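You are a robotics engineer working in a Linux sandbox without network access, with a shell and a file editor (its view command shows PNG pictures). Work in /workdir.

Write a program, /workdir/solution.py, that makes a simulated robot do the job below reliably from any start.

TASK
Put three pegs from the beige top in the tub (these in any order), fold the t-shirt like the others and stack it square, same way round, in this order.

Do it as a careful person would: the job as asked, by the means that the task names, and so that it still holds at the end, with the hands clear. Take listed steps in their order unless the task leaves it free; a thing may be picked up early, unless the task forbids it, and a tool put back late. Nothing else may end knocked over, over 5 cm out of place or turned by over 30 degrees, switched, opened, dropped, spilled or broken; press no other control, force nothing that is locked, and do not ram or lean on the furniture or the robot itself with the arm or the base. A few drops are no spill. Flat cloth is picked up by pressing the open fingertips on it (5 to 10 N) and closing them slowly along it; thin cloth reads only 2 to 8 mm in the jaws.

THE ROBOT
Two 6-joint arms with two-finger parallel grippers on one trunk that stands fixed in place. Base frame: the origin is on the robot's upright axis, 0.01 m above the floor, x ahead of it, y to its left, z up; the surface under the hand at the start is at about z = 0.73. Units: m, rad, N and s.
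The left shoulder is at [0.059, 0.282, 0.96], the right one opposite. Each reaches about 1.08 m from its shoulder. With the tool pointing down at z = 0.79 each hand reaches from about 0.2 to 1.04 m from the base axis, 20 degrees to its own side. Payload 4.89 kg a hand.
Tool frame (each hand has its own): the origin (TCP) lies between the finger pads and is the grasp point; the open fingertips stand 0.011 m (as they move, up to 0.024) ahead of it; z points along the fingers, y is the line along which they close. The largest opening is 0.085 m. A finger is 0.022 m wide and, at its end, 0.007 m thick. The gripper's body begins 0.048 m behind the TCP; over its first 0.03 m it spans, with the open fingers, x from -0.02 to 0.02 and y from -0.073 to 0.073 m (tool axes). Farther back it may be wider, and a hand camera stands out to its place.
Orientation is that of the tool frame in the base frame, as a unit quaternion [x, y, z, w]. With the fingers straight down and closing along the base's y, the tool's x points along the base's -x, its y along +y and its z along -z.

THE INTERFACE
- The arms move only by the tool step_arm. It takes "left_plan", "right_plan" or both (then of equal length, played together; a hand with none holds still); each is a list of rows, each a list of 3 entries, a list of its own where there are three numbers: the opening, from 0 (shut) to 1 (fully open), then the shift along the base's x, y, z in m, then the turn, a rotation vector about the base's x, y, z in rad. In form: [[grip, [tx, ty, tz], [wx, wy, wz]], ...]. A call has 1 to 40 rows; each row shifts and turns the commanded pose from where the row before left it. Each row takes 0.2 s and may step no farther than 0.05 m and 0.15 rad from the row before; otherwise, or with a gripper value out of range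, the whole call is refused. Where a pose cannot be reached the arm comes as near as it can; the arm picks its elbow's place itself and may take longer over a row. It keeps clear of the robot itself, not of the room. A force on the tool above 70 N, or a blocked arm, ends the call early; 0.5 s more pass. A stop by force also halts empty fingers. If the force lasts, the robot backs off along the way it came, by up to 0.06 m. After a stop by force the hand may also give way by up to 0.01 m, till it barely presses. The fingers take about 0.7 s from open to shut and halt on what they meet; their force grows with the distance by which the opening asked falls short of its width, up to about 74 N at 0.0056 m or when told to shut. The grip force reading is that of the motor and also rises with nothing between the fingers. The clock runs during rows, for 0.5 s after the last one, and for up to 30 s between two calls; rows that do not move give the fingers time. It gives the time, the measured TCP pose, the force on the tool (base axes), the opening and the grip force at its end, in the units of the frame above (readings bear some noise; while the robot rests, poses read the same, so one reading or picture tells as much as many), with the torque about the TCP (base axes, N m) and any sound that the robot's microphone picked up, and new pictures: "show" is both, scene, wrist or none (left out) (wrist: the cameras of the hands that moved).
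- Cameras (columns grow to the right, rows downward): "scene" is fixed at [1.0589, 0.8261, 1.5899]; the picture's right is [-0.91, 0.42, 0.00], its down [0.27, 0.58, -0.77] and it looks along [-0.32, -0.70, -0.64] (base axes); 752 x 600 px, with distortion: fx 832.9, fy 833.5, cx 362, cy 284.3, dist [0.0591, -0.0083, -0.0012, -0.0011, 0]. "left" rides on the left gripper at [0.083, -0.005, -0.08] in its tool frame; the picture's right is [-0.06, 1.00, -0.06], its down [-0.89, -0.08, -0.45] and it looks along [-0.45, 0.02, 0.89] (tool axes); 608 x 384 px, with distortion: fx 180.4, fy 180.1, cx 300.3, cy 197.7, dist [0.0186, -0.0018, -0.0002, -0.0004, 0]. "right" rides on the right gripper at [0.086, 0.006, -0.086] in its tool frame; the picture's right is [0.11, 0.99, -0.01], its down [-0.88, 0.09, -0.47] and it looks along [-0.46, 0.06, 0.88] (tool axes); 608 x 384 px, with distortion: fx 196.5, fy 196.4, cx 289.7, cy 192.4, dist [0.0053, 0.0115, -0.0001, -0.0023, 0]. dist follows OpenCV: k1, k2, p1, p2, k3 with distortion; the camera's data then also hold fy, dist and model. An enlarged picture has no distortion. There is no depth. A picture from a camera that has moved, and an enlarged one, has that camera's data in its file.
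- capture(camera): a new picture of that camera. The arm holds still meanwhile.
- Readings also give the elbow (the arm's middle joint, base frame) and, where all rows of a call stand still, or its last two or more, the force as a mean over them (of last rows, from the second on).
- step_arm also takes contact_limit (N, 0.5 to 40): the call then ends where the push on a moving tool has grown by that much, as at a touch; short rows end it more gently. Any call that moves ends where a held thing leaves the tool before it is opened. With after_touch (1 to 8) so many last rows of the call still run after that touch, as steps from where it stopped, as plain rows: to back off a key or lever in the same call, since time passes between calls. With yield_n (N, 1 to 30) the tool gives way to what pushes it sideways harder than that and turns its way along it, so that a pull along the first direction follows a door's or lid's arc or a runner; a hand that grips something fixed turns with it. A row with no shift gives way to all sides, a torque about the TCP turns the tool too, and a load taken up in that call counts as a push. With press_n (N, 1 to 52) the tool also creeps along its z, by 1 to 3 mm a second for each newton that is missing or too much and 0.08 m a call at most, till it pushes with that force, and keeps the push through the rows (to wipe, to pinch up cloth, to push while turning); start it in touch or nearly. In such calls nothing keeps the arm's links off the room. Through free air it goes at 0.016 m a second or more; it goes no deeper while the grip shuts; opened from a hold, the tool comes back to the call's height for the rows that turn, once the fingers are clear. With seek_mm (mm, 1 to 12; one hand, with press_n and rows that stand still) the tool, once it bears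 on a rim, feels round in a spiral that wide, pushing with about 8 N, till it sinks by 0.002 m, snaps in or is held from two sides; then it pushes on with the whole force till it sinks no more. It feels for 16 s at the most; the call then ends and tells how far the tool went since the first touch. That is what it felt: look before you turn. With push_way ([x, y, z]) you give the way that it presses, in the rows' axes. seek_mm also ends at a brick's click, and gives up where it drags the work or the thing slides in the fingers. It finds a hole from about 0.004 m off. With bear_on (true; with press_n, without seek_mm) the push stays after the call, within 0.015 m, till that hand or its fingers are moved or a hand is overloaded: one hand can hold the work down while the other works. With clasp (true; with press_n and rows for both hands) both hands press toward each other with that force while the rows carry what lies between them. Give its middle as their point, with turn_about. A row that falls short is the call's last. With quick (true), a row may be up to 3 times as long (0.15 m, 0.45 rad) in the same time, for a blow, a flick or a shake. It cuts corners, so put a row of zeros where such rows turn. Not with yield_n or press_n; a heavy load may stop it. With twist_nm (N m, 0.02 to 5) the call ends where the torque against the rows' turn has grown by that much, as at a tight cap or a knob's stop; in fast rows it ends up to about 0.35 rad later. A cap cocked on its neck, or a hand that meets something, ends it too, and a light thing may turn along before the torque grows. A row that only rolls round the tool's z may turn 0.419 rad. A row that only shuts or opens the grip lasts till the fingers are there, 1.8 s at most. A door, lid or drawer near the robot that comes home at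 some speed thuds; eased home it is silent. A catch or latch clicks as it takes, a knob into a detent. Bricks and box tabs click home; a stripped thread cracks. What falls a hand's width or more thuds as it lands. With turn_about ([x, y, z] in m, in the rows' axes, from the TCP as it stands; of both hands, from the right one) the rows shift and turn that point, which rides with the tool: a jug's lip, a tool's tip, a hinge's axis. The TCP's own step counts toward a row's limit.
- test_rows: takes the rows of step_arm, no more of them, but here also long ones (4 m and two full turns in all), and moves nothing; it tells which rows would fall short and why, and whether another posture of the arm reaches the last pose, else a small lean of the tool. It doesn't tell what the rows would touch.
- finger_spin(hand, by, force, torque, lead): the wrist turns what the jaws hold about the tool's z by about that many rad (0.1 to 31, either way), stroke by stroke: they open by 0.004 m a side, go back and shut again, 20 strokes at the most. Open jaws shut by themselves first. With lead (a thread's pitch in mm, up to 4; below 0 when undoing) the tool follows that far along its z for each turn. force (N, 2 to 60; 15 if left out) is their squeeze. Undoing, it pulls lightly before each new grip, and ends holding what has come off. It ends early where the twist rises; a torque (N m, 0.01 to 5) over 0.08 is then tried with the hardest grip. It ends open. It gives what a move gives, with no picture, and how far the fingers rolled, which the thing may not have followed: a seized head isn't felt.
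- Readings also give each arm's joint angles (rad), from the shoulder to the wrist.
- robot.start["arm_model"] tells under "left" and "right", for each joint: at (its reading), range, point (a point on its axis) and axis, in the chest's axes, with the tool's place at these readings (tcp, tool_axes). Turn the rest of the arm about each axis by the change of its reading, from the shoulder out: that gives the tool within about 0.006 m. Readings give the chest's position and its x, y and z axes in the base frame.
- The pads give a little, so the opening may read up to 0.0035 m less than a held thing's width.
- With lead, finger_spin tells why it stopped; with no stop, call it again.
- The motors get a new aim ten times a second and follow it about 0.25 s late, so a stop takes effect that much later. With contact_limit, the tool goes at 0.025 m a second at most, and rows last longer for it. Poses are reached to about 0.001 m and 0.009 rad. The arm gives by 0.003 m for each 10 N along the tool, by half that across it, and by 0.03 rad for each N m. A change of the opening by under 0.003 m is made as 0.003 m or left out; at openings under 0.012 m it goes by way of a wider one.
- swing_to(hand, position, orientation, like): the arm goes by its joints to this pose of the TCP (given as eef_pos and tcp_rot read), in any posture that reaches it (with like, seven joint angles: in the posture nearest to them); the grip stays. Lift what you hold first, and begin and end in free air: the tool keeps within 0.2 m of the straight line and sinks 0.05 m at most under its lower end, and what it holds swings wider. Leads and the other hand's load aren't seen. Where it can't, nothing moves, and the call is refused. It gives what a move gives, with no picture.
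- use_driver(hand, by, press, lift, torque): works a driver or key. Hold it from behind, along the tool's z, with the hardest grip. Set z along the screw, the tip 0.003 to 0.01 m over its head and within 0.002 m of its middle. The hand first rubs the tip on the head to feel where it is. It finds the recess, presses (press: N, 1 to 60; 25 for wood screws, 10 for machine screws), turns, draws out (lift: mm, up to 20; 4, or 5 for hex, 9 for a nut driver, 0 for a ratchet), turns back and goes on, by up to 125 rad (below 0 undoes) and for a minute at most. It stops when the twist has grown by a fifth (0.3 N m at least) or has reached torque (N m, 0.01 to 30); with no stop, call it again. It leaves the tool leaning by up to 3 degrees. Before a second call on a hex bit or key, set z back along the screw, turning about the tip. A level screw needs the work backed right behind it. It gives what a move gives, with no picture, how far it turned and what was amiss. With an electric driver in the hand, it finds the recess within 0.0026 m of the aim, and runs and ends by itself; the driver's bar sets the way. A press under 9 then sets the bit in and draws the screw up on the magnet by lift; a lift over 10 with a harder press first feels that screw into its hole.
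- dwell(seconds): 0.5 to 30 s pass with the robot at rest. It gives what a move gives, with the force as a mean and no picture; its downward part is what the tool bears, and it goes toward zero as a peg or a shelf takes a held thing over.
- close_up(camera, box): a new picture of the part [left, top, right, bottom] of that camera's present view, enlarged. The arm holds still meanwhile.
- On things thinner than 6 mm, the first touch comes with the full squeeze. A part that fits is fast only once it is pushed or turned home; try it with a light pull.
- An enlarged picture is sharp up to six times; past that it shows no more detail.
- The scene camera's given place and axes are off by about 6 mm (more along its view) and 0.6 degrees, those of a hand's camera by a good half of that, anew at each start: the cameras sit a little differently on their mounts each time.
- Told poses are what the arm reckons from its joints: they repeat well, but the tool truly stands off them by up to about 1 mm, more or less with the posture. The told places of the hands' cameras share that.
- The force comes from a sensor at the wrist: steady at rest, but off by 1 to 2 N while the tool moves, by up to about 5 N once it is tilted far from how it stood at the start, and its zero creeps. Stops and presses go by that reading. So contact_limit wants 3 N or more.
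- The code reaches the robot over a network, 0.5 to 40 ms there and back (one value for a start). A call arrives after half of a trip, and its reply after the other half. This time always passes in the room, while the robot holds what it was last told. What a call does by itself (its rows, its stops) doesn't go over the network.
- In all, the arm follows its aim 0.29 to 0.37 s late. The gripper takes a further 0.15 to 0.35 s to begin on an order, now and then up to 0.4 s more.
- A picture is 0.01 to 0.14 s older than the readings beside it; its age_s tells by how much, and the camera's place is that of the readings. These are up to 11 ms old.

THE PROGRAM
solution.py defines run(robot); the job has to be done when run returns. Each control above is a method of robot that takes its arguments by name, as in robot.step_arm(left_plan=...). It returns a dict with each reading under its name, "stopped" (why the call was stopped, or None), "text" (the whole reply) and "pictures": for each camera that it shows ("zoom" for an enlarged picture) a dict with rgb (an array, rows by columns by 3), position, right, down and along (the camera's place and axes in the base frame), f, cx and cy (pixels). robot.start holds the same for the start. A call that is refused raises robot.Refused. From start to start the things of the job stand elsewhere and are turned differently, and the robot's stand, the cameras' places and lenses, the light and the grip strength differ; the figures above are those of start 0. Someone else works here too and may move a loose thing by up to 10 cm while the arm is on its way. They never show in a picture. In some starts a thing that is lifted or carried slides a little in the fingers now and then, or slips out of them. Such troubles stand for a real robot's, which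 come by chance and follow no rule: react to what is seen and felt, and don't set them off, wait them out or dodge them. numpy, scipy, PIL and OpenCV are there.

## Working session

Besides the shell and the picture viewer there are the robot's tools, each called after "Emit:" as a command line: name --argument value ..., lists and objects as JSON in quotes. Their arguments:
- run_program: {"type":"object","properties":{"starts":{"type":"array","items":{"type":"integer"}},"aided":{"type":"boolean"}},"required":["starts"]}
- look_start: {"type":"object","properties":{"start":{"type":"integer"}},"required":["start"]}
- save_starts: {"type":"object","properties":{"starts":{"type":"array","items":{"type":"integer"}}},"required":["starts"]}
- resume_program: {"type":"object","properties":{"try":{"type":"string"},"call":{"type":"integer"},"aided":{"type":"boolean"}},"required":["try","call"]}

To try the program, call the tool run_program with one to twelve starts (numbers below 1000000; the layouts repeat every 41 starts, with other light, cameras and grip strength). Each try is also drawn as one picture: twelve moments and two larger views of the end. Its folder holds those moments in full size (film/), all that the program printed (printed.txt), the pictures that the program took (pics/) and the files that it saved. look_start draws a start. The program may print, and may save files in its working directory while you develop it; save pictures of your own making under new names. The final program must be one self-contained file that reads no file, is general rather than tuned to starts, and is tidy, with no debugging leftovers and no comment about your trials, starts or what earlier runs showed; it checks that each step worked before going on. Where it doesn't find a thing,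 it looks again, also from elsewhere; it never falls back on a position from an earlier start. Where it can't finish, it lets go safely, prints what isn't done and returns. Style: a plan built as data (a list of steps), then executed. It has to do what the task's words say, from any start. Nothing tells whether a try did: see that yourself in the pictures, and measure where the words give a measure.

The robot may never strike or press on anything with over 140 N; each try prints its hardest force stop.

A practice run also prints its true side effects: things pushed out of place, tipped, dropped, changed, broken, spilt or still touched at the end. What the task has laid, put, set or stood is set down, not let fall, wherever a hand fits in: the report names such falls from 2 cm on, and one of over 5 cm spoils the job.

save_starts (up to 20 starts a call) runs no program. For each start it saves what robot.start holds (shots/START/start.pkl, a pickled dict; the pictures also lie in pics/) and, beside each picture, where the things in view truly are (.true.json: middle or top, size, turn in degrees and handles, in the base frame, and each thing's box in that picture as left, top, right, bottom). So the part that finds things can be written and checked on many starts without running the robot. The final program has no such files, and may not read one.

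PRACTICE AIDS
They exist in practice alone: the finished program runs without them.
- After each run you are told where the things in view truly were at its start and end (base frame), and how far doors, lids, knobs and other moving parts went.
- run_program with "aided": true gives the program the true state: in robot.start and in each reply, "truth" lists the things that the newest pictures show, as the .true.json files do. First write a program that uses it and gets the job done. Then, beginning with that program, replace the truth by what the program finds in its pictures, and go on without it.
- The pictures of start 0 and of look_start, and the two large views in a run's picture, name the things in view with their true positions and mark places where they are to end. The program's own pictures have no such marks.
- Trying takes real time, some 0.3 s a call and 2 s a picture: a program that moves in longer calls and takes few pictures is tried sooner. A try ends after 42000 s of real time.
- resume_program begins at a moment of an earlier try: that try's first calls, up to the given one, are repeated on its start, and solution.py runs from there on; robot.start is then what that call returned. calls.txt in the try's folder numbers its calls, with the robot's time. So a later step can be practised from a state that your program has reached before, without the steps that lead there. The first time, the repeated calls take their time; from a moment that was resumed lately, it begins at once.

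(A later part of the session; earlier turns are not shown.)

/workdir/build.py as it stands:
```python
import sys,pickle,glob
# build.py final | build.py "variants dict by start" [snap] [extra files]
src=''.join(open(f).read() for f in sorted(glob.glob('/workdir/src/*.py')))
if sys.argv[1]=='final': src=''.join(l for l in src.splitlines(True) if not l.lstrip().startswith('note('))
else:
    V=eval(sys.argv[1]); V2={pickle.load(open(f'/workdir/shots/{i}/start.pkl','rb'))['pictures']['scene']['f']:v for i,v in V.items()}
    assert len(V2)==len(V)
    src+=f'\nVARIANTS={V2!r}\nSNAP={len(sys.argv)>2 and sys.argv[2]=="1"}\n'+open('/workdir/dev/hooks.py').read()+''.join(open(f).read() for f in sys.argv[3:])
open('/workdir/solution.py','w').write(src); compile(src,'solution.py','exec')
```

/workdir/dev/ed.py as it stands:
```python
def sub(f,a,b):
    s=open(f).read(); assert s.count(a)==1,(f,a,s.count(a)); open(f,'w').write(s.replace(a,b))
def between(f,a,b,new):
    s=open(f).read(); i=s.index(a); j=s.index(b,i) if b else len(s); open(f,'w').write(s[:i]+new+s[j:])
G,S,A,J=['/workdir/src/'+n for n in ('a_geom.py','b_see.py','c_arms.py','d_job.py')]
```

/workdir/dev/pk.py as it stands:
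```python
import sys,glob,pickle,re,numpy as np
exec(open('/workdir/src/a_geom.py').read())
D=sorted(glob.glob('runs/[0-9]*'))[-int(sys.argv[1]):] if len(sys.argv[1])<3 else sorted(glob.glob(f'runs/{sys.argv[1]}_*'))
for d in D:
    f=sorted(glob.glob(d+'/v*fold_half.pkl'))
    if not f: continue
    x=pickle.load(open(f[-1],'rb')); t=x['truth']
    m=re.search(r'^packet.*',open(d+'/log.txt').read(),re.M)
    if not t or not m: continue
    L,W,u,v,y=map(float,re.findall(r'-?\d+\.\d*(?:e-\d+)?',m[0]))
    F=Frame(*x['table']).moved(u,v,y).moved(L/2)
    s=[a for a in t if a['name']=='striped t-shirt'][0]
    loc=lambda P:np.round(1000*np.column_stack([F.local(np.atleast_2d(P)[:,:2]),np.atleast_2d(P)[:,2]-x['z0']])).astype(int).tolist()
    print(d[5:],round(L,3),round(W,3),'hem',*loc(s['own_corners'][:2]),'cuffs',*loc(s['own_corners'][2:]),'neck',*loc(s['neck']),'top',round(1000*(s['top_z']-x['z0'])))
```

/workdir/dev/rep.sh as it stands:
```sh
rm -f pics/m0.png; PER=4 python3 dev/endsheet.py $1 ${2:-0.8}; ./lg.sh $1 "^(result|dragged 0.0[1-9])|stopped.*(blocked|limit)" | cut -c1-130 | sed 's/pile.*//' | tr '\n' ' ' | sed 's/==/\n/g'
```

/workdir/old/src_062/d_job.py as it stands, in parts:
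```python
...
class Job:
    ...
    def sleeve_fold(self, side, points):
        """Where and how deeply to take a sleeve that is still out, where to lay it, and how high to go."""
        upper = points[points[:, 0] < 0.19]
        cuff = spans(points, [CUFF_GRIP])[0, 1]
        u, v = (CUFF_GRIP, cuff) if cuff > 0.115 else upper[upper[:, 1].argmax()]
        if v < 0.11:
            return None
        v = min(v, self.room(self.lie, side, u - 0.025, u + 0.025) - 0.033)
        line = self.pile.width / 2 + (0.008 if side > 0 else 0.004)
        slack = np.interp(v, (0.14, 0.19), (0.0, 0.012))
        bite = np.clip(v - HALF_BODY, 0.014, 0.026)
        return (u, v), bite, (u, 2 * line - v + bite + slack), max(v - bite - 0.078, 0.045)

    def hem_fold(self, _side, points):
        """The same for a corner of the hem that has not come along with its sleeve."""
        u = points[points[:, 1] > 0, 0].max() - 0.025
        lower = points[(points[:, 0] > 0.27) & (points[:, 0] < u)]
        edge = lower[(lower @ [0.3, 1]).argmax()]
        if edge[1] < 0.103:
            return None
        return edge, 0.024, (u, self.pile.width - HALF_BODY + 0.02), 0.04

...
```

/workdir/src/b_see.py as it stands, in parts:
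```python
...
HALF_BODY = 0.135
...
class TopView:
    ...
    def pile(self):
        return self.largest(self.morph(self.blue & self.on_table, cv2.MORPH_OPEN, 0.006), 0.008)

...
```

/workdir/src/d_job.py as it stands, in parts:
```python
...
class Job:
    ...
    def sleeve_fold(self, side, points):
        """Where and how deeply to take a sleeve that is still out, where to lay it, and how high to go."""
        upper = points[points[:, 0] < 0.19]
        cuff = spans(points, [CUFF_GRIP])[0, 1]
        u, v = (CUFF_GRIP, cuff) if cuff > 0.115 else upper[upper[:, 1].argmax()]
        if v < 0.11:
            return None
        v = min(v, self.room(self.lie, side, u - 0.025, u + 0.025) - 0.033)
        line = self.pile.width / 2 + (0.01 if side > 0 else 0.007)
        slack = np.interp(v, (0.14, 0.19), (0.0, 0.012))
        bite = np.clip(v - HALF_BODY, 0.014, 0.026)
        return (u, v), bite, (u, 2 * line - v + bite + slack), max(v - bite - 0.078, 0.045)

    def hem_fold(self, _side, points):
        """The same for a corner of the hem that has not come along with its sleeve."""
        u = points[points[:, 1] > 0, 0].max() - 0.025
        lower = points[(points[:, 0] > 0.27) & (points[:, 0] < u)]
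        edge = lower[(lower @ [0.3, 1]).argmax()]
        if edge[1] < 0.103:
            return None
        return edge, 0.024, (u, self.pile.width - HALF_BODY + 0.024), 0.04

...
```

Emit:
run_program --starts '[95,99,123,124,126,127,128,129,131,133,134,135]' --aided true

```text
start 95: the program ran to its end; ended at 377 s after 195 calls; force stops 0; side effects: none; picture: runs/062_start95/film.png
truly, at the start (base frame, m): peg middle [0.743, 0.136, 0.742], turned -85.0 degrees; shirt tub top [0.875, 0.042, 0.741], turned -90.0 degrees; peg middle [0.761, -0.017, 0.742], turned -129.0 degrees; peg middle [0.786, 0.084, 0.742], turned -75.0 degrees; striped t-shirt middle [0.818, -0.247, 0.741], its own corners (two of the hem, then the upper outer ends) [[0.645, -0.099, 0.739], [0.632, -0.368, 0.741], [0.899, -0.454, 0.74], [0.893, -0.163, 0.758]], the middle of its top edge [0.978, -0.248, 0.739], 98% lying open; folded blue t-shirt middle [0.707, -0.494, 0.767]; folded green t-shirt middle [0.713, -0.501, 0.747]; tub middle [0.875, 0.042, 0.752], turned -90.0 degrees
truly, at the end (base frame, m): peg middle [0.902, 0.039, 0.746], turned -90.0 degrees; shirt tub top [0.875, 0.042, 0.741], turned -90.0 degrees; peg middle [0.88, 0.041, 0.746], turned -91.0 degrees; peg middle [0.853, 0.039, 0.746], turned -90.0 degrees; striped t-shirt middle [0.692, -0.496, 0.792], its own corners (two of the hem, then the upper outer ends) [[0.778, -0.499, 0.786], [0.76, -0.53, 0.795], [0.692, -0.555, 0.787], [0.689, -0.494, 0.783]], the middle of its top edge [0.77, -0.499, 0.791], 24% lying open; folded blue t-shirt middle [0.707, -0.494, 0.766]; folded green t-shirt middle [0.713, -0.501, 0.747]
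The shirt is stacked, its edges within 7 mm of the pile's.

start 99: the program ran to its end; ended at 364 s after 178 calls; force stops 0; side effects: none; picture: runs/062_start99/film.png
truly, at the start (base frame, m): peg middle [0.692, 0.046, 0.749], turned -64.0 degrees; shirt tub top [0.888, 0.16, 0.748], turned -97.0 degrees; peg middle [0.762, 0.155, 0.749], turned -92.0 degrees; peg middle [0.796, 0.067, 0.749], turned -92.0 degrees; striped t-shirt middle [0.875, -0.132, 0.747], its own corners (two of the hem, then the upper outer ends) [[0.682, -0.02, 0.746], [0.71, -0.287, 0.748], [0.926, -0.225, 0.769], [0.944, 0.081, 0.747]], the middle of its top edge [1.035, -0.121, 0.745], 100% lying open; tub middle [0.888, 0.16, 0.76], turned -97.0 degrees
truly, at the end (base frame, m): peg middle [0.913, 0.159, 0.753], turned -97.0 degrees; shirt tub top [0.888, 0.16, 0.748], turned -97.0 degrees; peg middle [0.892, 0.159, 0.753], turned -97.0 degrees; peg middle [0.867, 0.162, 0.753], turned -97.0 degrees; striped t-shirt middle [0.895, -0.443, 0.797], its own corners (two of the hem, then the upper outer ends) [[0.964, -0.486, 0.796], [0.943, -0.524, 0.8], [0.92, -0.424, 0.792], [0.866, -0.483, 0.797]], the middle of its top edge [0.95, -0.5, 0.811], 26% lying open
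The shirt is stacked, its edges within 3 mm of the pile's.

start 123: the program ran to its end; ended at 369 s after 190 calls; force stops 0; side effects: none; picture: runs/062_start123/film.png
truly, at the start (base frame, m): peg middle [0.776, 0.042, 0.735], turned -116.0 degrees; shirt tub top [0.884, 0.151, 0.734], turned -90.0 degrees; peg middle [0.737, 0.162, 0.735], turned -94.0 degrees; peg middle [0.778, 0.177, 0.735], turned -81.0 degrees; striped t-shirt middle [0.854, -0.139, 0.734], its own corners (two of the hem, then the upper outer ends) [[0.663, -0.027, 0.732], [0.698, -0.294, 0.734], [0.979, -0.327, 0.733], [0.835, -0.015, 0.744]], the middle of its top edge [1.008, -0.107, 0.732], 96% lying open; folded blue t-shirt middle [0.847, -0.453, 0.759]; folded green t-shirt middle [0.85, -0.46, 0.74]; tub middle [0.884, 0.151, 0.746], turned -90.0 degrees
truly, at the end (base frame, m): peg middle [0.91, 0.146, 0.739], turned -90.0 degrees; shirt tub top [0.884, 0.151, 0.734], turned -90.0 degrees; peg middle [0.889, 0.147, 0.739], turned -90.0 degrees; peg middle [0.864, 0.148, 0.739], turned -90.0 degrees; striped t-shirt middle [0.841, -0.449, 0.783], its own corners (two of the hem, then the upper outer ends) [[0.921, -0.464, 0.786], [0.905, -0.485, 0.782], [0.866, -0.44, 0.773], [0.822, -0.486, 0.788]], the middle of its top edge [0.915, -0.477, 0.786], 26% lying open
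The shirt is stacked, its edges within 10 mm of the pile's.

start 124: the program ran to its end; ended at 353 s after 177 calls; force stops 0; side effects: none; picture: runs/062_start124/film.png
truly, at the start (base frame, m): peg middle [0.682, 0.183, 0.748], turned -42.0 degrees; shirt tub top [0.828, 0.361, 0.747], turned -75.0 degrees; peg middle [0.771, 0.233, 0.748], turned -76.0 degrees; peg middle [0.699, 0.381, 0.748], turned -93.0 degrees; striped t-shirt middle [0.891, 0.082, 0.747], its own corners (two of the hem, then the upper outer ends) [[0.677, 0.133, 0.745], [0.783, -0.115, 0.747], [1.058, -0.053, 0.745], [0.909, 0.291, 0.745]], the middle of its top edge [1.016, 0.164, 0.745], 97% lying open; tub middle [0.828, 0.361, 0.758], turned -75.0 degrees; folded blue t-shirt middle [0.857, -0.198, 0.772]
truly, at the end (base frame, m): peg middle [0.854, 0.367, 0.752], turned -74.0 degrees; shirt tub top [0.828, 0.361, 0.747], turned -75.0 degrees; peg middle [0.834, 0.361, 0.752], turned -74.0 degrees; peg middle [0.808, 0.355, 0.752], turned -74.0 degrees; striped t-shirt middle [0.841, -0.196, 0.798], its own corners (two of the hem, then the upper outer ends) [[0.918, -0.161, 0.799], [0.924, -0.194, 0.804], [0.87, -0.195, 0.786], [0.861, -0.243, 0.801]], the middle of its top edge [0.923, -0.177, 0.805], 25% lying open
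The shirt is stacked, its edges within 6 mm of the pile's.

start 126: the program ran to its end; ended at 351 s after 179 calls; force stops 0; side effects: none; picture: runs/062_start126/film.png
truly, at the start (base frame, m): peg middle [0.805, 0.069, 0.738], turned -79.0 degrees; shirt tub top [0.87, 0.18, 0.737], turned -91.0 degrees; peg middle [0.769, 0.222, 0.738], turned -72.0 degrees; peg middle [0.749, 0.043, 0.738], turned -133.0 degrees; striped t-shirt middle [0.901, -0.111, 0.737], its own corners (two of the hem, then the upper outer ends) [[0.702, -0.01, 0.736], [0.749, -0.275, 0.737], [1.031, -0.28, 0.735], [0.961, 0.096, 0.736]], the middle of its top edge [1.056, -0.104, 0.735], 99% lying open; folded blue t-shirt middle [0.827, -0.432, 0.763]; folded green t-shirt middle [0.833, -0.438, 0.743]; tub middle [0.87, 0.18, 0.748], turned -91.0 degrees
truly, at the end (base frame, m): peg middle [0.897, 0.178, 0.742], turned -90.0 degrees; shirt tub top [0.87, 0.18, 0.737], turned -91.0 degrees; peg middle [0.875, 0.179, 0.742], turned -91.0 degrees; peg middle [0.85, 0.18, 0.742], turned -90.0 degrees; striped t-shirt middle [0.823, -0.433, 0.789], its own corners (two of the hem, then the upper outer ends) [[0.913, -0.413, 0.787], [0.902, -0.45, 0.786], [0.861, -0.416, 0.785], [0.842, -0.467, 0.788]], the middle of its top edge [0.897, -0.438, 0.798], 26% lying open
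The shirt is stacked, its edges within 9 mm of the pile's.

start 127: the program ran to its end; ended at 474 s after 214 calls; force stops 0; side effects: none; picture: runs/062_start127/film.png
truly, at the start (base frame, m): peg middle [0.778, -0.106, 0.741], turned -124.0 degrees; shirt tub top [0.91, -0.012, 0.74], turned -104.0 degrees; peg middle [0.726, -0.025, 0.741], turned -90.0 degrees; peg middle [0.803, 0.015, 0.741], turned -74.0 degrees; striped t-shirt middle [0.829, -0.284, 0.741], its own corners (two of the hem, then the upper outer ends) [[0.661, -0.148, 0.738], [0.645, -0.417, 0.741], [0.941, -0.431, 0.737], [0.937, -0.096, 0.739]], the middle of its top edge [0.927, -0.251, 0.747], 90% lying open; folded blue t-shirt middle [0.683, -0.616, 0.765]
truly, at the end (base frame, m): peg middle [0.932, -0.014, 0.745], turned -103.0 degrees; shirt tub top [0.91, -0.012, 0.74], turned -104.0 degrees; peg middle [0.913, -0.009, 0.745], turned -105.0 degrees; peg middle [0.891, -0.002, 0.745], turned -104.0 degrees; striped t-shirt middle [0.67, -0.619, 0.789], its own corners (two of the hem, then the upper outer ends) [[0.738, -0.555, 0.782], [0.744, -0.591, 0.788], [0.661, -0.589, 0.786], [0.681, -0.654, 0.8]], the middle of its top edge [0.739, -0.575, 0.79], 25% lying open; folded blue t-shirt middle [0.683, -0.616, 0.764]; folded green t-shirt middle [0.691, -0.618, 0.745]
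The shirt is stacked, its edges within 5 mm of the pile's.

start 128: the program ran to its end; ended at 400 s after 195 calls; force stops 0; side effects: none; picture: runs/062_start128/film.png
truly, at the start (base frame, m): peg middle [0.754, 0.026, 0.755], turned -99.0 degrees; shirt tub top [0.874, 0.124, 0.754], turned -97.0 degrees; peg middle [0.705, 0.074, 0.755], turned -79.0 degrees; peg middle [0.769, 0.179, 0.755], turned -67.0 degrees; striped t-shirt middle [0.848, -0.172, 0.752], its own corners (two of the hem, then the upper outer ends) [[0.663, -0.054, 0.762], [0.672, -0.313, 0.755], [0.945, -0.377, 0.753], [0.926, 0.041, 0.752]], the middle of its top edge [1.008, -0.164, 0.752], 100% lying open; folded blue t-shirt middle [0.746, -0.5, 0.779]; folded green t-shirt middle [0.747, -0.508, 0.759]; tub middle [0.874, 0.124, 0.766], turned -97.0 degrees
truly, at the end (base frame, m): peg middle [0.899, 0.12, 0.759], turned -98.0 degrees; shirt tub top [0.876, 0.124, 0.754], turned -97.0 degrees; peg middle [0.877, 0.124, 0.759], turned -97.0 degrees; peg middle [0.854, 0.127, 0.759], turned -97.0 degrees; striped t-shirt middle [0.744, -0.494, 0.803], its own corners (two of the hem, then the upper outer ends) [[0.821, -0.532, 0.8], [0.799, -0.577, 0.806], [0.724, -0.521, 0.799], [0.75, -0.46, 0.798]], the middle of its top edge [0.798, -0.545, 0.814], 25% lying open; folded blue t-shirt middle [0.745, -0.499, 0.778]; folded green t-shirt middle [0.747, -0.508, 0.759]
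The shirt is stacked, its edges within 10 mm of the pile's.

start 129: the program ran to its end; ended at 351 s after 183 calls; force stops 0; side effects: none; picture: runs/062_start129/film.png
truly, at the start (base frame, m): peg middle [0.786, 0.18, 0.74], turned -99.0 degrees; shirt tub top [0.86, 0.147, 0.739], turned -97.0 degrees; peg middle [0.758, 0.024, 0.74], turned -95.0 degrees; peg middle [0.674, 0.127, 0.74], turned -61.0 degrees; striped t-shirt middle [0.849, -0.147, 0.738], its own corners (two of the hem, then the upper outer ends) [[0.657, -0.03, 0.737], [0.682, -0.298, 0.739], [0.962, -0.338, 0.738], [0.923, 0.061, 0.737]], the middle of its top edge [1.0, -0.123, 0.737], 100% lying open; folded blue t-shirt middle [0.88, -0.487, 0.764]; tub middle [0.86, 0.147, 0.751], turned -97.0 degrees; folded green t-shirt middle [0.88, -0.495, 0.745]
truly, at the end (base frame, m): peg middle [0.884, 0.141, 0.744], turned -98.0 degrees; shirt tub top [0.861, 0.147, 0.739], turned -97.0 degrees; peg middle [0.863, 0.144, 0.744], turned -97.0 degrees; peg middle [0.84, 0.146, 0.744], turned -97.0 degrees; striped t-shirt middle [0.874, -0.483, 0.788], its own corners (two of the hem, then the upper outer ends) [[0.949, -0.533, 0.789], [0.922, -0.561, 0.787], [0.891, -0.463, 0.783], [0.841, -0.505, 0.788]], the middle of its top edge [0.93, -0.536, 0.8], 26% lying open
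The shirt is stacked, its edges within 7 mm of the pile's.

start 131: the program ran to its end; ended at 405 s after 198 calls; force stops 0; side effects: none; picture: runs/062_start131/film.png
truly, at the start (base frame, m): peg middle [0.672, 0.221, 0.755], turned -74.0 degrees; shirt tub top [0.817, 0.378, 0.754], turned -71.0 degrees; peg middle [0.714, 0.409, 0.755], turned -82.0 degrees; peg middle [0.744, 0.278, 0.755], turned -116.0 degrees; striped t-shirt middle [0.88, 0.078, 0.753], its own corners (two of the hem, then the upper outer ends) [[0.667, 0.154, 0.751], [0.749, -0.103, 0.754], [1.03, -0.089, 0.752], [0.866, 0.228, 0.779]], the middle of its top edge [1.031, 0.133, 0.751], 100% lying open; tub middle [0.817, 0.378, 0.766], turned -71.0 degrees
truly, at the end (base frame, m): peg middle [0.84, 0.385, 0.759], turned -71.0 degrees; shirt tub top [0.818, 0.378, 0.754], turned -71.0 degrees; peg middle [0.822, 0.378, 0.759], turned -71.0 degrees; peg middle [0.798, 0.371, 0.759], turned -71.0 degrees; striped t-shirt middle [0.875, -0.281, 0.803], its own corners (two of the hem, then the upper outer ends) [[0.903, -0.194, 0.805], [0.928, -0.214, 0.804], [0.859, -0.247, 0.804], [0.918, -0.31, 0.809]], the middle of its top edge [0.903, -0.205, 0.812], 26% lying open
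The shirt is stacked, its edges within 4 mm of the pile's.

start 133: the program ran to its end; ended at 408 s after 204 calls; force stops 0; side effects: none; picture: runs/062_start133/film.png
truly, at the start (base frame, m): peg middle [0.801, 0.039, 0.75], turned -108.0 degrees; shirt tub top [0.868, 0.173, 0.75], turned -89.0 degrees; peg middle [0.767, 0.197, 0.75], turned -81.0 degrees; peg middle [0.742, 0.03, 0.75], turned -131.0 degrees; striped t-shirt middle [0.865, -0.137, 0.748], its own corners (two of the hem, then the upper outer ends) [[0.668, -0.029, 0.748], [0.709, -0.295, 0.748], [0.966, -0.33, 0.752], [0.927, 0.081, 0.748]], the middle of its top edge [1.022, -0.119, 0.747], 100% lying open; folded blue t-shirt middle [0.768, -0.394, 0.775]; tub middle [0.868, 0.173, 0.762], turned -89.0 degrees; folded green t-shirt middle [0.774, -0.4, 0.755]
truly, at the end (base frame, m): peg middle [0.894, 0.175, 0.754], turned -88.0 degrees; shirt tub top [0.868, 0.173, 0.75], turned -89.0 degrees; peg middle [0.873, 0.174, 0.754], turned -90.0 degrees; peg middle [0.848, 0.174, 0.754], turned -90.0 degrees; striped t-shirt middle [0.763, -0.393, 0.8], its own corners (two of the hem, then the upper outer ends) [[0.846, -0.381, 0.798], [0.836, -0.408, 0.813], [0.736, -0.44, 0.805], [0.749, -0.427, 0.805]], the middle of its top edge [0.836, -0.414, 0.816], 23% lying open; folded blue t-shirt middle [0.766, -0.393, 0.774]; folded green t-shirt middle [0.773, -0.4, 0.755]
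The shirt is stacked, its edges within 9 mm of the pile's.

start 134: the program ran to its end; ended at 374 s after 186 calls; force stops 0; side effects: none; picture: runs/062_start134/film.png
truly, at the start (base frame, m): peg middle [0.734, 0.114, 0.748], turned -103.0 degrees; shirt tub top [0.901, 0.085, 0.747], turned -87.0 degrees; peg middle [0.759, -0.045, 0.748], turned -139.0 degrees; peg middle [0.773, 0.147, 0.748], turned -57.0 degrees; striped t-shirt middle [0.848, -0.224, 0.747], its own corners (two of the hem, then the upper outer ends) [[0.674, -0.08, 0.745], [0.672, -0.349, 0.746], [0.942, -0.424, 0.746], [0.833, -0.16, 0.76]], the middle of its top edge [1.013, -0.215, 0.745], 93% lying open; tub middle [0.901, 0.085, 0.758], turned -87.0 degrees
truly, at the end (base frame, m): peg middle [0.928, 0.087, 0.752], turned -87.0 degrees; shirt tub top [0.901, 0.085, 0.747], turned -87.0 degrees; peg middle [0.907, 0.083, 0.752], turned -88.0 degrees; peg middle [0.881, 0.084, 0.752], turned -88.0 degrees; striped t-shirt middle [0.837, -0.569, 0.795], its own corners (two of the hem, then the upper outer ends) [[0.9, -0.628, 0.794], [0.867, -0.651, 0.798], [0.877, -0.555, 0.79], [0.792, -0.6, 0.795]], the middle of its top edge [0.883, -0.638, 0.803], 26% lying open
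The shirt is stacked, its edges within 3 mm of the pile's.

start 135: the program ran to its end; ended at 367 s after 187 calls; force stops 0; side effects: none; picture: runs/062_start135/film.png
truly, at the start (base frame, m): peg middle [0.766, 0.044, 0.743], turned -117.0 degrees; shirt tub top [0.885, 0.097, 0.742], turned -99.0 degrees; peg middle [0.7, 0.09, 0.743], turned -59.0 degrees; peg middle [0.784, 0.133, 0.743], turned -73.0 degrees; striped t-shirt middle [0.836, -0.2, 0.74], its own corners (two of the hem, then the upper outer ends) [[0.653, -0.065, 0.74], [0.654, -0.335, 0.743], [0.924, -0.409, 0.741], [0.923, 0.009, 0.741]], the middle of its top edge [0.997, -0.2, 0.74], 100% lying open
truly, at the end (base frame, m): peg middle [0.909, 0.091, 0.747], turned -100.0 degrees; shirt tub top [0.885, 0.097, 0.742], turned -99.0 degrees; peg middle [0.888, 0.092, 0.747], turned -100.0 degrees; peg middle [0.863, 0.097, 0.747], turned -100.0 degrees; striped t-shirt middle [0.803, -0.548, 0.793], its own corners (two of the hem, then the upper outer ends) [[0.879, -0.522, 0.802], [0.888, -0.537, 0.786], [0.82, -0.561, 0.786], [0.811, -0.587, 0.796]], the middle of its top edge [0.882, -0.534, 0.805], 25% lying open
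The shirt is stacked, its edges within 5 mm of the pile's.
```

```bash
cd /workdir && python3 dev/pk.py 062; bash dev/rep.sh 062 0.8
```

```text
062_start123 0.169 0.143 hem [65, 41, 18] [51, -15, 12] cuffs [16, 21, 5] [-7, -35, 21] neck [75, 2, 25] top 49
062_start124 0.173 0.15 hem [63, 29, 15] [64, -32, 16] cuffs [18, -4, 5] [-1, -48, 19] neck [71, 8, 13] top 38
062_start126 0.169 0.144 hem [80, 23, 12] [72, -28, 16] cuffs [29, 24, 7] [20, -32, 14] neck [73, 3, 20] top 53
062_start127 0.169 0.152 hem [60, 33, 10] [52, -21, 9] cuffs [-1, 30, 5] [-17, -34, 22] neck [71, 9, 5] top 37
062_start128 0.168 0.147 hem [70, 28, 8] [74, -27, 13] cuffs [-8, -42, 9] [-18, 32, 9] neck [74, 0, 6] top 44
062_start129 0.167 0.141 hem [69, 26, 16] [53, -19, 13] cuffs [-6, 30, 13] [-12, -37, 19] neck [76, 7, 9] top 39
062_start131 0.171 0.143 hem [73, 19, 9] [57, 4, 11] cuffs [18, 30, 8] [-15, -48, 24] neck [75, 5, 8] top 36
062_start133 0.165 0.143 hem [54, 35, 17] [47, -10, 12] cuffs [-30, -53, 16] [-13, -35, 20] neck [70, -6, 9] top 37
062_start134 0.162 0.144 hem [73, 27, 13] [69, -30, 17] cuffs [7, 38, 9] [0, -49, 14] neck [56, 2, 42] top 45
062_start135 0.169 0.147 hem [65, 18, 9] [74, -21, 11] cuffs [12, -17, 4] [0, -39, 19] neck [75, 5, 12] top 40
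062_start95 0.165 0.145 hem [55, 18, 9] [53, -20, 10] cuffs [-9, -56, 12] [-12, 5, 5] neck [75, 8, 6] top 37
062_start99 0.169 0.147 hem [65, 24, 11] [70, -33, 15] cuffs [0, 34, 13] [1, -46, 19] neck [75, -6, 7] top 41

 95 The shirt is stacked, its edges within 7 mm of the  result [0.175 0.14 ] [ 6. -1. -1. -7.] 0.0  
 99 The shirt is stacked, its edges within 3 mm of the  result [0.172 0.141] [-0.  3.  1. -1.] -0.02  
 123 The shirt is stacked, its edges within 10 mm of the  result [0.175 0.138] [ 2. 10.  0. -3.] 0.06  
 124 The shirt is stacked, its edges within 6 mm of the  result [0.175 0.147] [ 5.  1. -6.  4.] 0.01  
 126 The shirt is stacked, its edges within 9 mm of the  result [0.169 0.147] [1. 3. 9. 0.] -0.02  
 127 The shirt is stacked, its edges within 5 mm of the  result [0.174 0.143] [ 5. -1.  1.  1.] 0.02  
 128 The shirt is stacked, its edges within 10 mm of the  result [0.179 0.133] [ 1. 10. -6. -5.] 0.04  
 129 The shirt is stacked, its edges within 7 mm of the  result [0.173 0.138] [ 1.  7. -1. -6.] -0.04  
 131 The shirt is stacked, its edges within 4 mm of the  result [0.174 0.147] [ 4.  1. -1. -1.] -0.02  
 133 The shirt is stacked, its edges within 9 mm of the  result [0.172 0.128] [-1. -0. -9. -6.] -0.06  
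 134 The shirt is stacked, its edges within 3 mm of the  result [0.172 0.141] [ 2.  2. -2. -3.] 0.02  
 135 The shirt is stacked, its edges within 5 mm of the  result [0.176 0.14 ] [ 5.  4. -1. -5.] 0.02  
```

View /workdir/pics/m0.png

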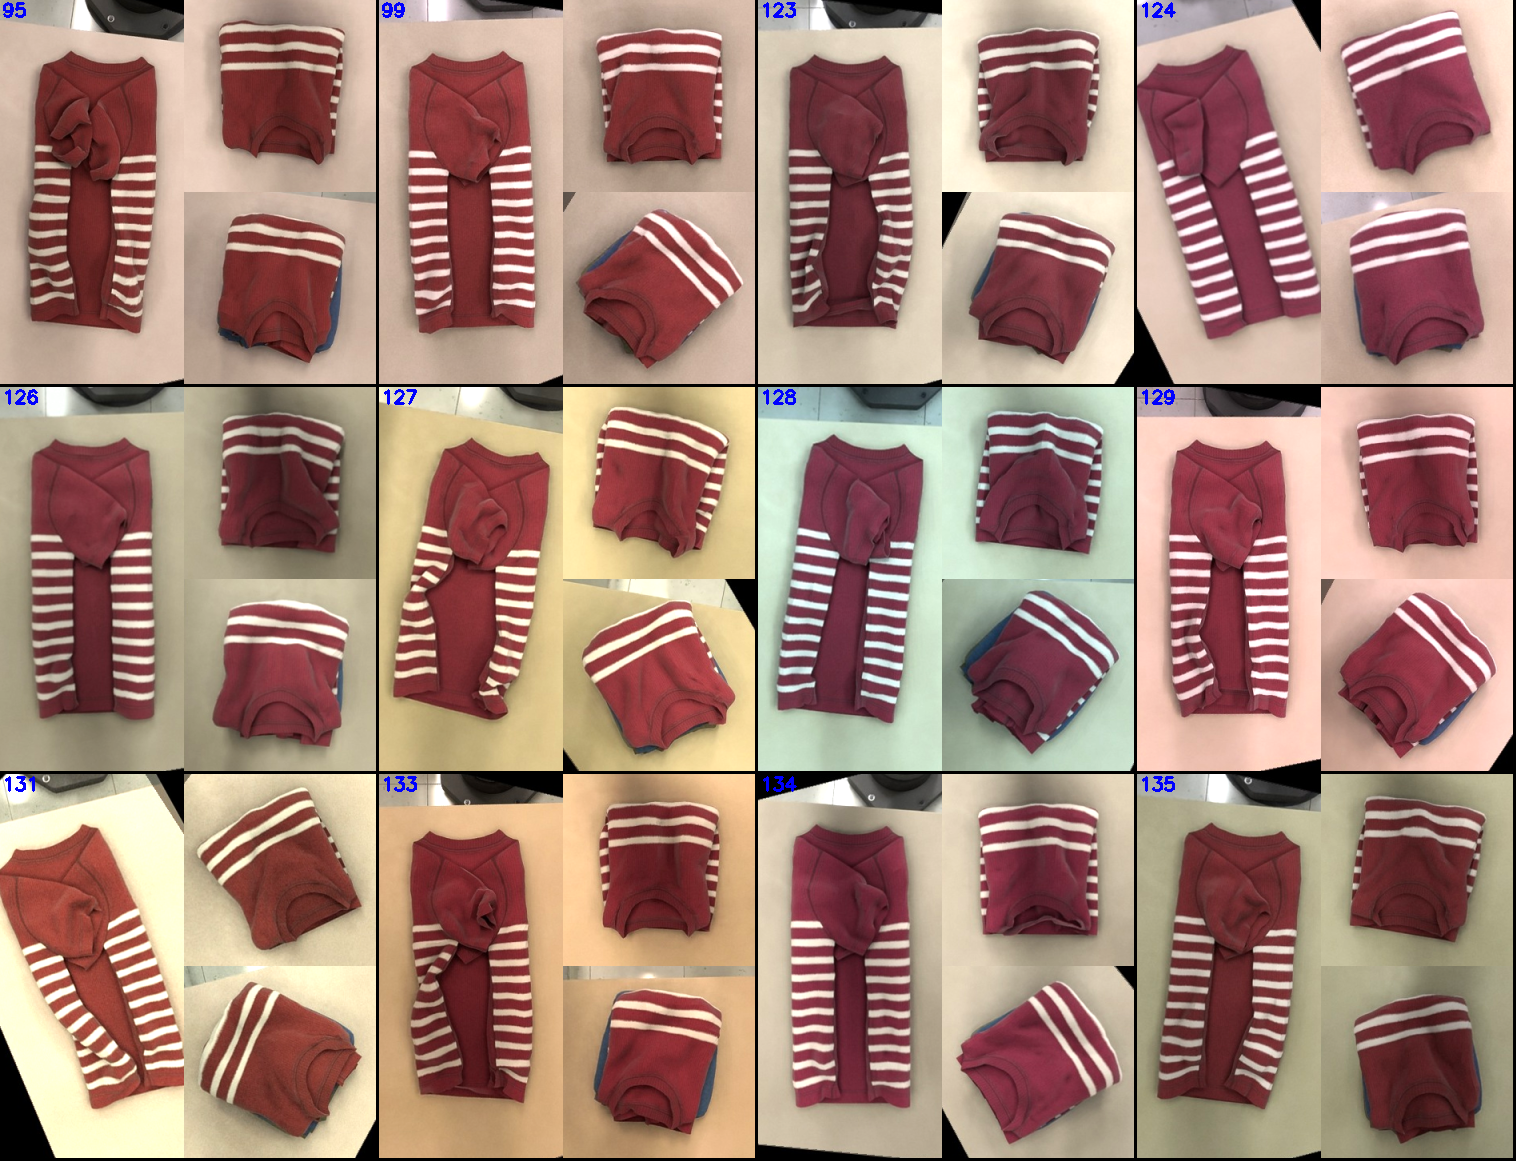

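```bash
cd /workdir && ls -d runs/[0-9]* | tail -1 && [ -d old/src_062 ] || cp -r src old/src_062; grep -n "line = self.pile.width\|self.pile.width - HALF_BODY" src/d_job.py; python3 - <<'E'
exec(open('/workdir/dev/ed.py').read())
if "(0.008 if side > 0 else 0.004)" in open(J).read():
    sub(J,"(0.008 if side > 0 else 0.004)","(0.01 if side > 0 else 0.007)")
    sub(J,"self.pile.width - HALF_BODY + 0.02)","self.pile.width - HALF_BODY + 0.024)")
E
python3 build.py "{}"
```

```text
runs/062_start99
463:        line = self.pile.width / 2 + (0.008 if side > 0 else 0.004)
475:        return edge, 0.024, (u, self.pile.width - HALF_BODY + 0.02), 0.04
```

Emit:
run_program --starts '[125,130,132,136,137,138,139,140,141,142,170,179]' --aided true

```text
start 125: the program ran to its end; ended at 404 s after 213 calls; force stops 0; side effects: none; picture: runs/063_start125/film.png
truly, at the start (base frame, m): peg middle [0.736, 0.294, 0.745], turned -74.0 degrees; shirt tub top [0.849, 0.237, 0.744], turned -73.0 degrees; peg middle [0.755, 0.113, 0.745], turned -112.0 degrees; peg middle [0.692, 0.266, 0.745], turned -59.0 degrees; striped t-shirt middle [0.856, -0.065, 0.742], its own corners (two of the hem, then the upper outer ends) [[0.652, 0.033, 0.742], [0.703, -0.231, 0.745], [0.982, -0.253, 0.743], [0.902, 0.157, 0.743]], the middle of its top edge [1.014, -0.034, 0.742], 100% lying open; tub middle [0.849, 0.237, 0.756], turned -73.0 degrees; folded blue t-shirt middle [0.807, -0.353, 0.769]; folded green t-shirt middle [0.813, -0.359, 0.75]
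truly, at the end (base frame, m): peg middle [0.875, 0.242, 0.749], turned -74.0 degrees; shirt tub top [0.849, 0.237, 0.744], turned -73.0 degrees; peg middle [0.854, 0.237, 0.749], turned -74.0 degrees; peg middle [0.829, 0.228, 0.749], turned -74.0 degrees; striped t-shirt middle [0.801, -0.352, 0.793], its own corners (two of the hem, then the upper outer ends) [[0.896, -0.34, 0.796], [0.903, -0.391, 0.781], [0.826, -0.337, 0.792], [0.79, -0.394, 0.796]], the middle of its top edge [0.873, -0.353, 0.796], 27% lying open; folded blue t-shirt middle [0.802, -0.353, 0.768]
The shirt is stacked, its edges within 10 mm of the pile's.

start 130: the program ran to its end; ended at 328 s after 167 calls; force stops 0; side effects: none; picture: runs/063_start130/film.png
truly, at the start (base frame, m): peg middle [0.665, -0.095, 0.738], turned -92.0 degrees; shirt tub top [0.874, -0.063, 0.738], turned -97.0 degrees; peg middle [0.731, -0.144, 0.738], turned -146.0 degrees; peg middle [0.774, -0.003, 0.738], turned -115.0 degrees; striped t-shirt middle [0.79, -0.341, 0.736], its own corners (two of the hem, then the upper outer ends) [[0.633, -0.178, 0.736], [0.588, -0.443, 0.738], [0.842, -0.562, 0.737], [0.911, -0.149, 0.737]], the middle of its top edge [0.949, -0.367, 0.735], 100% lying open; tub middle [0.874, -0.063, 0.749], turned -97.0 degrees
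truly, at the end (base frame, m): peg middle [0.901, -0.062, 0.742], turned -97.0 degrees; shirt tub top [0.874, -0.063, 0.738], turned -97.0 degrees; peg middle [0.877, -0.06, 0.742], turned -97.0 degrees; peg middle [0.853, -0.054, 0.742], turned -97.0 degrees; striped t-shirt middle [0.694, -0.655, 0.787], its own corners (two of the hem, then the upper outer ends) [[0.777, -0.641, 0.789], [0.776, -0.686, 0.79], [0.717, -0.649, 0.78], [0.7, -0.707, 0.792]], the middle of its top edge [0.778, -0.675, 0.797], 27% lying open
The shirt is stacked, its edges within 6 mm of the pile's.

start 132: the program ran to its end; ended at 415 s after 199 calls; force stops 0; side effects: none; picture: runs/063_start132/film.png
truly, at the start (base frame, m): peg middle [0.735, 0.289, 0.755], turned -66.0 degrees; shirt tub top [0.86, 0.262, 0.754], turned -94.0 degrees; peg middle [0.773, 0.134, 0.755], turned -79.0 degrees; peg middle [0.698, 0.13, 0.755], turned -56.0 degrees; striped t-shirt middle [0.873, -0.031, 0.753], its own corners (two of the hem, then the upper outer ends) [[0.662, 0.054, 0.752], [0.84, -0.087, 0.769], [1.0, -0.218, 0.751], [0.908, 0.189, 0.753]], the middle of its top edge [1.025, 0.001, 0.751], 97% lying open; folded blue t-shirt middle [0.855, -0.361, 0.779]; folded green t-shirt middle [0.863, -0.36, 0.759]; tub middle [0.86, 0.262, 0.765], turned -94.0 degrees
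truly, at the end (base frame, m): peg middle [0.885, 0.256, 0.759], turned -94.0 degrees; shirt tub top [0.86, 0.262, 0.754], turned -94.0 degrees; peg middle [0.864, 0.259, 0.759], turned -94.0 degrees; peg middle [0.84, 0.261, 0.759], turned -94.0 degrees; striped t-shirt middle [0.849, -0.373, 0.803], its own corners (two of the hem, then the upper outer ends) [[0.893, -0.303, 0.804], [0.91, -0.327, 0.799], [0.865, -0.36, 0.799], [0.863, -0.406, 0.803]], the middle of its top edge [0.902, -0.314, 0.812], 25% lying open
The shirt is stacked, its edges within 7 mm of the pile's.

start 136: the program ran to its end; ended at 401 s after 200 calls; force stops 0; side effects: none; picture: runs/063_start136/film.png
truly, at the start (base frame, m): peg middle [0.743, 0.136, 0.742], turned -85.0 degrees; shirt tub top [0.875, 0.042, 0.741], turned -90.0 degrees; peg middle [0.761, -0.017, 0.742], turned -129.0 degrees; peg middle [0.786, 0.084, 0.742], turned -75.0 degrees; striped t-shirt middle [0.818, -0.247, 0.741], its own corners (two of the hem, then the upper outer ends) [[0.645, -0.099, 0.739], [0.632, -0.368, 0.741], [0.899, -0.454, 0.74], [0.893, -0.163, 0.758]], the middle of its top edge [0.978, -0.248, 0.739], 98% lying open; folded blue t-shirt middle [0.707, -0.494, 0.767]; tub middle [0.875, 0.042, 0.752], turned -90.0 degrees; folded green t-shirt middle [0.713, -0.501, 0.747]
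truly, at the end (base frame, m): peg middle [0.902, 0.044, 0.746], turned -90.0 degrees; shirt tub top [0.875, 0.042, 0.741], turned -90.0 degrees; peg middle [0.88, 0.042, 0.746], turned -90.0 degrees; peg middle [0.854, 0.042, 0.746], turned -90.0 degrees; striped t-shirt middle [0.7, -0.495, 0.792], its own corners (two of the hem, then the upper outer ends) [[0.806, -0.47, 0.787], [0.779, -0.524, 0.788], [0.71, -0.507, 0.786], [0.689, -0.534, 0.8]], the middle of its top edge [0.776, -0.497, 0.801], 26% lying open; folded blue t-shirt middle [0.706, -0.494, 0.766]; folded green t-shirt middle [0.712, -0.501, 0.747]
The shirt is stacked, its edges within 11 mm of the pile's.

start 137: the program ran to its end; ended at 331 s after 172 calls; force stops 0; side effects: none; picture: runs/063_start137/film.png
truly, at the start (base frame, m): peg middle [0.746, 0.271, 0.744], turned -87.0 degrees; shirt tub top [0.857, 0.244, 0.743], turned -67.0 degrees; peg middle [0.664, 0.209, 0.744], turned -84.0 degrees; peg middle [0.75, 0.185, 0.744], turned -122.0 degrees; striped t-shirt middle [0.865, -0.064, 0.742], its own corners (two of the hem, then the upper outer ends) [[0.666, 0.044, 0.741], [0.709, -0.221, 0.742], [0.99, -0.248, 0.741], [0.891, 0.014, 0.763]], the middle of its top edge [1.022, -0.029, 0.74], 97% lying open; tub middle [0.857, 0.244, 0.754], turned -67.0 degrees
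truly, at the end (base frame, m): peg middle [0.885, 0.254, 0.747], turned -68.0 degrees; shirt tub top [0.858, 0.244, 0.743], turned -67.0 degrees; peg middle [0.864, 0.244, 0.747], turned -66.0 degrees; peg middle [0.839, 0.234, 0.747], turned -67.0 degrees; striped t-shirt middle [0.882, -0.407, 0.795], its own corners (two of the hem, then the upper outer ends) [[0.948, -0.352, 0.791], [0.989, -0.408, 0.795], [0.894, -0.397, 0.794], [0.893, -0.444, 0.8]], the middle of its top edge [0.959, -0.383, 0.8], 27% lying open
The shirt is stacked, its edges within 14 mm of the pile's.

start 138: the program ran to its end; ended at 336 s after 163 calls; force stops 0; side effects: none; picture: runs/063_start138/film.png
truly, at the start (base frame, m): peg middle [0.676, 0.074, 0.74], turned -80.0 degrees; shirt tub top [0.874, 0.161, 0.74], turned -72.0 degrees; peg middle [0.761, 0.203, 0.74], turned -92.0 degrees; peg middle [0.735, 0.033, 0.74], turned -111.0 degrees; striped t-shirt middle [0.846, -0.144, 0.739], its own corners (two of the hem, then the upper outer ends) [[0.659, -0.019, 0.737], [0.682, -0.287, 0.74], [0.959, -0.336, 0.738], [0.83, -0.074, 0.749]], the middle of its top edge [1.009, -0.121, 0.737], 95% lying open; tub middle [0.874, 0.161, 0.75], turned -72.0 degrees
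truly, at the end (base frame, m): peg middle [0.9, 0.167, 0.744], turned -72.0 degrees; shirt tub top [0.874, 0.161, 0.739], turned -72.0 degrees; peg middle [0.88, 0.161, 0.744], turned -73.0 degrees; peg middle [0.855, 0.154, 0.744], turned -72.0 degrees; striped t-shirt middle [0.839, -0.573, 0.775], its own corners (two of the hem, then the upper outer ends) [[0.797, -0.459, 0.791], [0.85, -0.498, 0.782], [0.907, -0.569, 0.774], [0.88, -0.603, 0.784]], the middle of its top edge [0.884, -0.518, 0.799], 26% lying open
Stopped: the shirt does not lie square on the pile. Not done: make sure that it lies square.

start 139: the program ran to its end; ended at 337 s after 172 calls; force stops 0; side effects: none; picture: runs/063_start139/film.png
truly, at the start (base frame, m): peg middle [0.752, 0.281, 0.753], turned -72.0 degrees; shirt tub top [0.862, 0.243, 0.752], turned -76.0 degrees; peg middle [0.721, 0.102, 0.753], turned -88.0 degrees; peg middle [0.705, 0.239, 0.753], turned -77.0 degrees; striped t-shirt middle [0.866, -0.06, 0.751], its own corners (two of the hem, then the upper outer ends) [[0.664, 0.039, 0.749], [0.712, -0.226, 0.751], [0.937, -0.198, 0.781], [0.917, 0.16, 0.75]], the middle of its top edge [1.025, -0.034, 0.749], 100% lying open; folded blue t-shirt middle [0.84, -0.391, 0.777]; folded green t-shirt middle [0.848, -0.387, 0.757]; tub middle [0.862, 0.243, 0.763], turned -76.0 degrees
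truly, at the end (base frame, m): peg middle [0.885, 0.247, 0.757], turned -76.0 degrees; shirt tub top [0.862, 0.243, 0.752], turned -76.0 degrees; peg middle [0.867, 0.244, 0.757], turned -76.0 degrees; peg middle [0.842, 0.238, 0.757], turned -75.0 degrees; striped t-shirt middle [0.833, -0.405, 0.8], its own corners (two of the hem, then the upper outer ends) [[0.841, -0.339, 0.798], [0.909, -0.348, 0.812], [0.88, -0.413, 0.794], [0.862, -0.405, 0.808]], the middle of its top edge [0.87, -0.327, 0.793], 28% lying open
The shirt is stacked, its edges within 5 mm of the pile's.

start 140: the program ran to its end; ended at 312 s after 158 calls; force stops 0; side effects: none; picture: runs/063_start140/film.png
truly, at the start (base frame, m): peg middle [0.692, 0.046, 0.749], turned -64.0 degrees; shirt tub top [0.888, 0.16, 0.748], turned -97.0 degrees; peg middle [0.762, 0.155, 0.749], turned -92.0 degrees; peg middle [0.796, 0.067, 0.749], turned -92.0 degrees; striped t-shirt middle [0.875, -0.132, 0.747], its own corners (two of the hem, then the upper outer ends) [[0.682, -0.02, 0.746], [0.71, -0.287, 0.748], [0.926, -0.225, 0.769], [0.944, 0.081, 0.747]], the middle of its top edge [1.035, -0.121, 0.745], 100% lying open; folded blue t-shirt middle [0.899, -0.452, 0.773]; folded green t-shirt middle [0.9, -0.46, 0.753]; tub middle [0.888, 0.16, 0.76], turned -97.0 degrees
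truly, at the end (base frame, m): peg middle [0.914, 0.157, 0.753], turned -98.0 degrees; shirt tub top [0.889, 0.16, 0.748], turned -97.0 degrees; peg middle [0.893, 0.159, 0.753], turned -97.0 degrees; peg middle [0.869, 0.161, 0.753], turned -98.0 degrees; striped t-shirt middle [0.856, -0.406, 0.789], its own corners (two of the hem, then the upper outer ends) [[0.934, -0.454, 0.799], [0.894, -0.504, 0.796], [0.895, -0.406, 0.797], [0.822, -0.442, 0.8]], the middle of its top edge [0.912, -0.457, 0.805], 26% lying open
Stopped: the shirt does not lie square on the pile. Not done: make sure that it lies square.

start 141: the program ran to its end; ended at 360 s after 186 calls; force stops 0; side effects: none; picture: runs/063_start141/film.png
truly, at the start (base frame, m): peg middle [0.774, -0.02, 0.745], turned -108.0 degrees; shirt tub top [0.886, 0.055, 0.745], turned -101.0 degrees; peg middle [0.786, 0.127, 0.745], turned -103.0 degrees; peg middle [0.72, -0.012, 0.745], turned -88.0 degrees; striped t-shirt middle [0.826, -0.226, 0.744], its own corners (two of the hem, then the upper outer ends) [[0.651, -0.094, 0.742], [0.646, -0.362, 0.743], [0.818, -0.316, 0.759], [0.923, -0.025, 0.743]], the middle of its top edge [0.988, -0.237, 0.743], 95% lying open; tub middle [0.886, 0.055, 0.757], turned -101.0 degrees
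truly, at the end (base frame, m): peg middle [0.912, 0.052, 0.749], turned -101.0 degrees; shirt tub top [0.886, 0.055, 0.745], turned -101.0 degrees; peg middle [0.889, 0.057, 0.749], turned -101.0 degrees; peg middle [0.865, 0.059, 0.749], turned -102.0 degrees; striped t-shirt middle [0.842, -0.576, 0.797], its own corners (two of the hem, then the upper outer ends) [[0.92, -0.677, 0.779], [0.859, -0.65, 0.801], [0.86, -0.599, 0.792], [0.802, -0.571, 0.809]], the middle of its top edge [0.852, -0.645, 0.805], 28% lying open
The shirt is stacked, its edges within 18 mm of the pile's.

start 142: the program ran to its end; ended at 393 s after 199 calls; force stops 0; side effects: none; picture: runs/063_start142/film.png
truly, at the start (base frame, m): peg middle [0.704, 0.102, 0.739], turned -94.0 degrees; shirt tub top [0.892, 0.086, 0.737], turned -111.0 degrees; peg middle [0.755, 0.018, 0.739], turned -101.0 degrees; peg middle [0.783, 0.165, 0.739], turned -97.0 degrees; striped t-shirt middle [0.838, -0.217, 0.736], its own corners (two of the hem, then the upper outer ends) [[0.658, -0.079, 0.736], [0.653, -0.348, 0.738], [0.922, -0.427, 0.737], [0.929, -0.009, 0.737]], the middle of its top edge [0.998, -0.219, 0.735], 100% lying open; tub middle [0.892, 0.086, 0.748], turned -111.0 degrees; folded blue t-shirt middle [0.807, -0.579, 0.763]
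truly, at the end (base frame, m): peg middle [0.916, 0.079, 0.742], turned -111.0 degrees; shirt tub top [0.892, 0.086, 0.737], turned -111.0 degrees; peg middle [0.895, 0.085, 0.742], turned -111.0 degrees; peg middle [0.872, 0.093, 0.742], turned -111.0 degrees; striped t-shirt middle [0.803, -0.578, 0.79], its own corners (two of the hem, then the upper outer ends) [[0.907, -0.556, 0.785], [0.9, -0.629, 0.773], [0.769, -0.617, 0.78], [0.789, -0.616, 0.804]], the middle of its top edge [0.88, -0.584, 0.797], 24% lying open
The shirt is stacked, its edges within 24 mm of the pile's.

start 170: the program ran to its end; ended at 306 s after 167 calls; force stops 0; side effects: none; picture: runs/063_start170/film.png
truly, at the start (base frame, m): peg middle [0.786, 0.18, 0.74], turned -99.0 degrees; shirt tub top [0.86, 0.147, 0.739], turned -97.0 degrees; peg middle [0.758, 0.024, 0.74], turned -95.0 degrees; peg middle [0.674, 0.127, 0.74], turned -61.0 degrees; striped t-shirt middle [0.849, -0.147, 0.738], its own corners (two of the hem, then the upper outer ends) [[0.657, -0.03, 0.737], [0.682, -0.298, 0.739], [0.962, -0.338, 0.738], [0.923, 0.061, 0.737]], the middle of its top edge [1.0, -0.123, 0.737], 100% lying open; tub middle [0.86, 0.147, 0.751], turned -97.0 degrees
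truly, at the end (base frame, m): peg middle [0.889, 0.144, 0.744], turned -97.0 degrees; shirt tub top [0.865, 0.146, 0.739], turned -97.0 degrees; peg middle [0.865, 0.145, 0.744], turned -97.0 degrees; peg middle [0.844, 0.148, 0.744], turned -96.0 degrees; striped t-shirt middle [0.873, -0.479, 0.789], its own corners (two of the hem, then the upper outer ends) [[0.957, -0.523, 0.789], [0.923, -0.555, 0.79], [0.912, -0.457, 0.783], [0.851, -0.515, 0.79]], the middle of its top edge [0.918, -0.534, 0.793], 27% lying open
The shirt is stacked, its edges within 7 mm of the pile's.

start 179: the program ran to its end; ended at 301 s after 158 calls; force stops 0; side effects: none; picture: runs/063_start179/film.png
truly, at the start (base frame, m): peg middle [0.676, 0.074, 0.74], turned -80.0 degrees; shirt tub top [0.874, 0.161, 0.74], turned -72.0 degrees; peg middle [0.761, 0.203, 0.74], turned -92.0 degrees; peg middle [0.735, 0.033, 0.74], turned -111.0 degrees; striped t-shirt middle [0.846, -0.144, 0.739], its own corners (two of the hem, then the upper outer ends) [[0.659, -0.019, 0.737], [0.682, -0.287, 0.74], [0.959, -0.336, 0.738], [0.83, -0.074, 0.749]], the middle of its top edge [1.009, -0.121, 0.737], 95% lying open; tub middle [0.874, 0.161, 0.75], turned -72.0 degrees
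truly, at the end (base frame, m): peg middle [0.901, 0.166, 0.744], turned -73.0 degrees; shirt tub top [0.874, 0.161, 0.739], turned -72.0 degrees; peg middle [0.88, 0.158, 0.744], turned -73.0 degrees; peg middle [0.856, 0.151, 0.744], turned -72.0 degrees; striped t-shirt middle [0.859, -0.508, 0.788], its own corners (two of the hem, then the upper outer ends) [[0.844, -0.406, 0.795], [0.941, -0.442, 0.796], [0.869, -0.494, 0.786], [0.897, -0.513, 0.789]], the middle of its top edge [0.891, -0.43, 0.79], 28% lying open
The shirt is stacked, its edges within 6 mm of the pile's.
```

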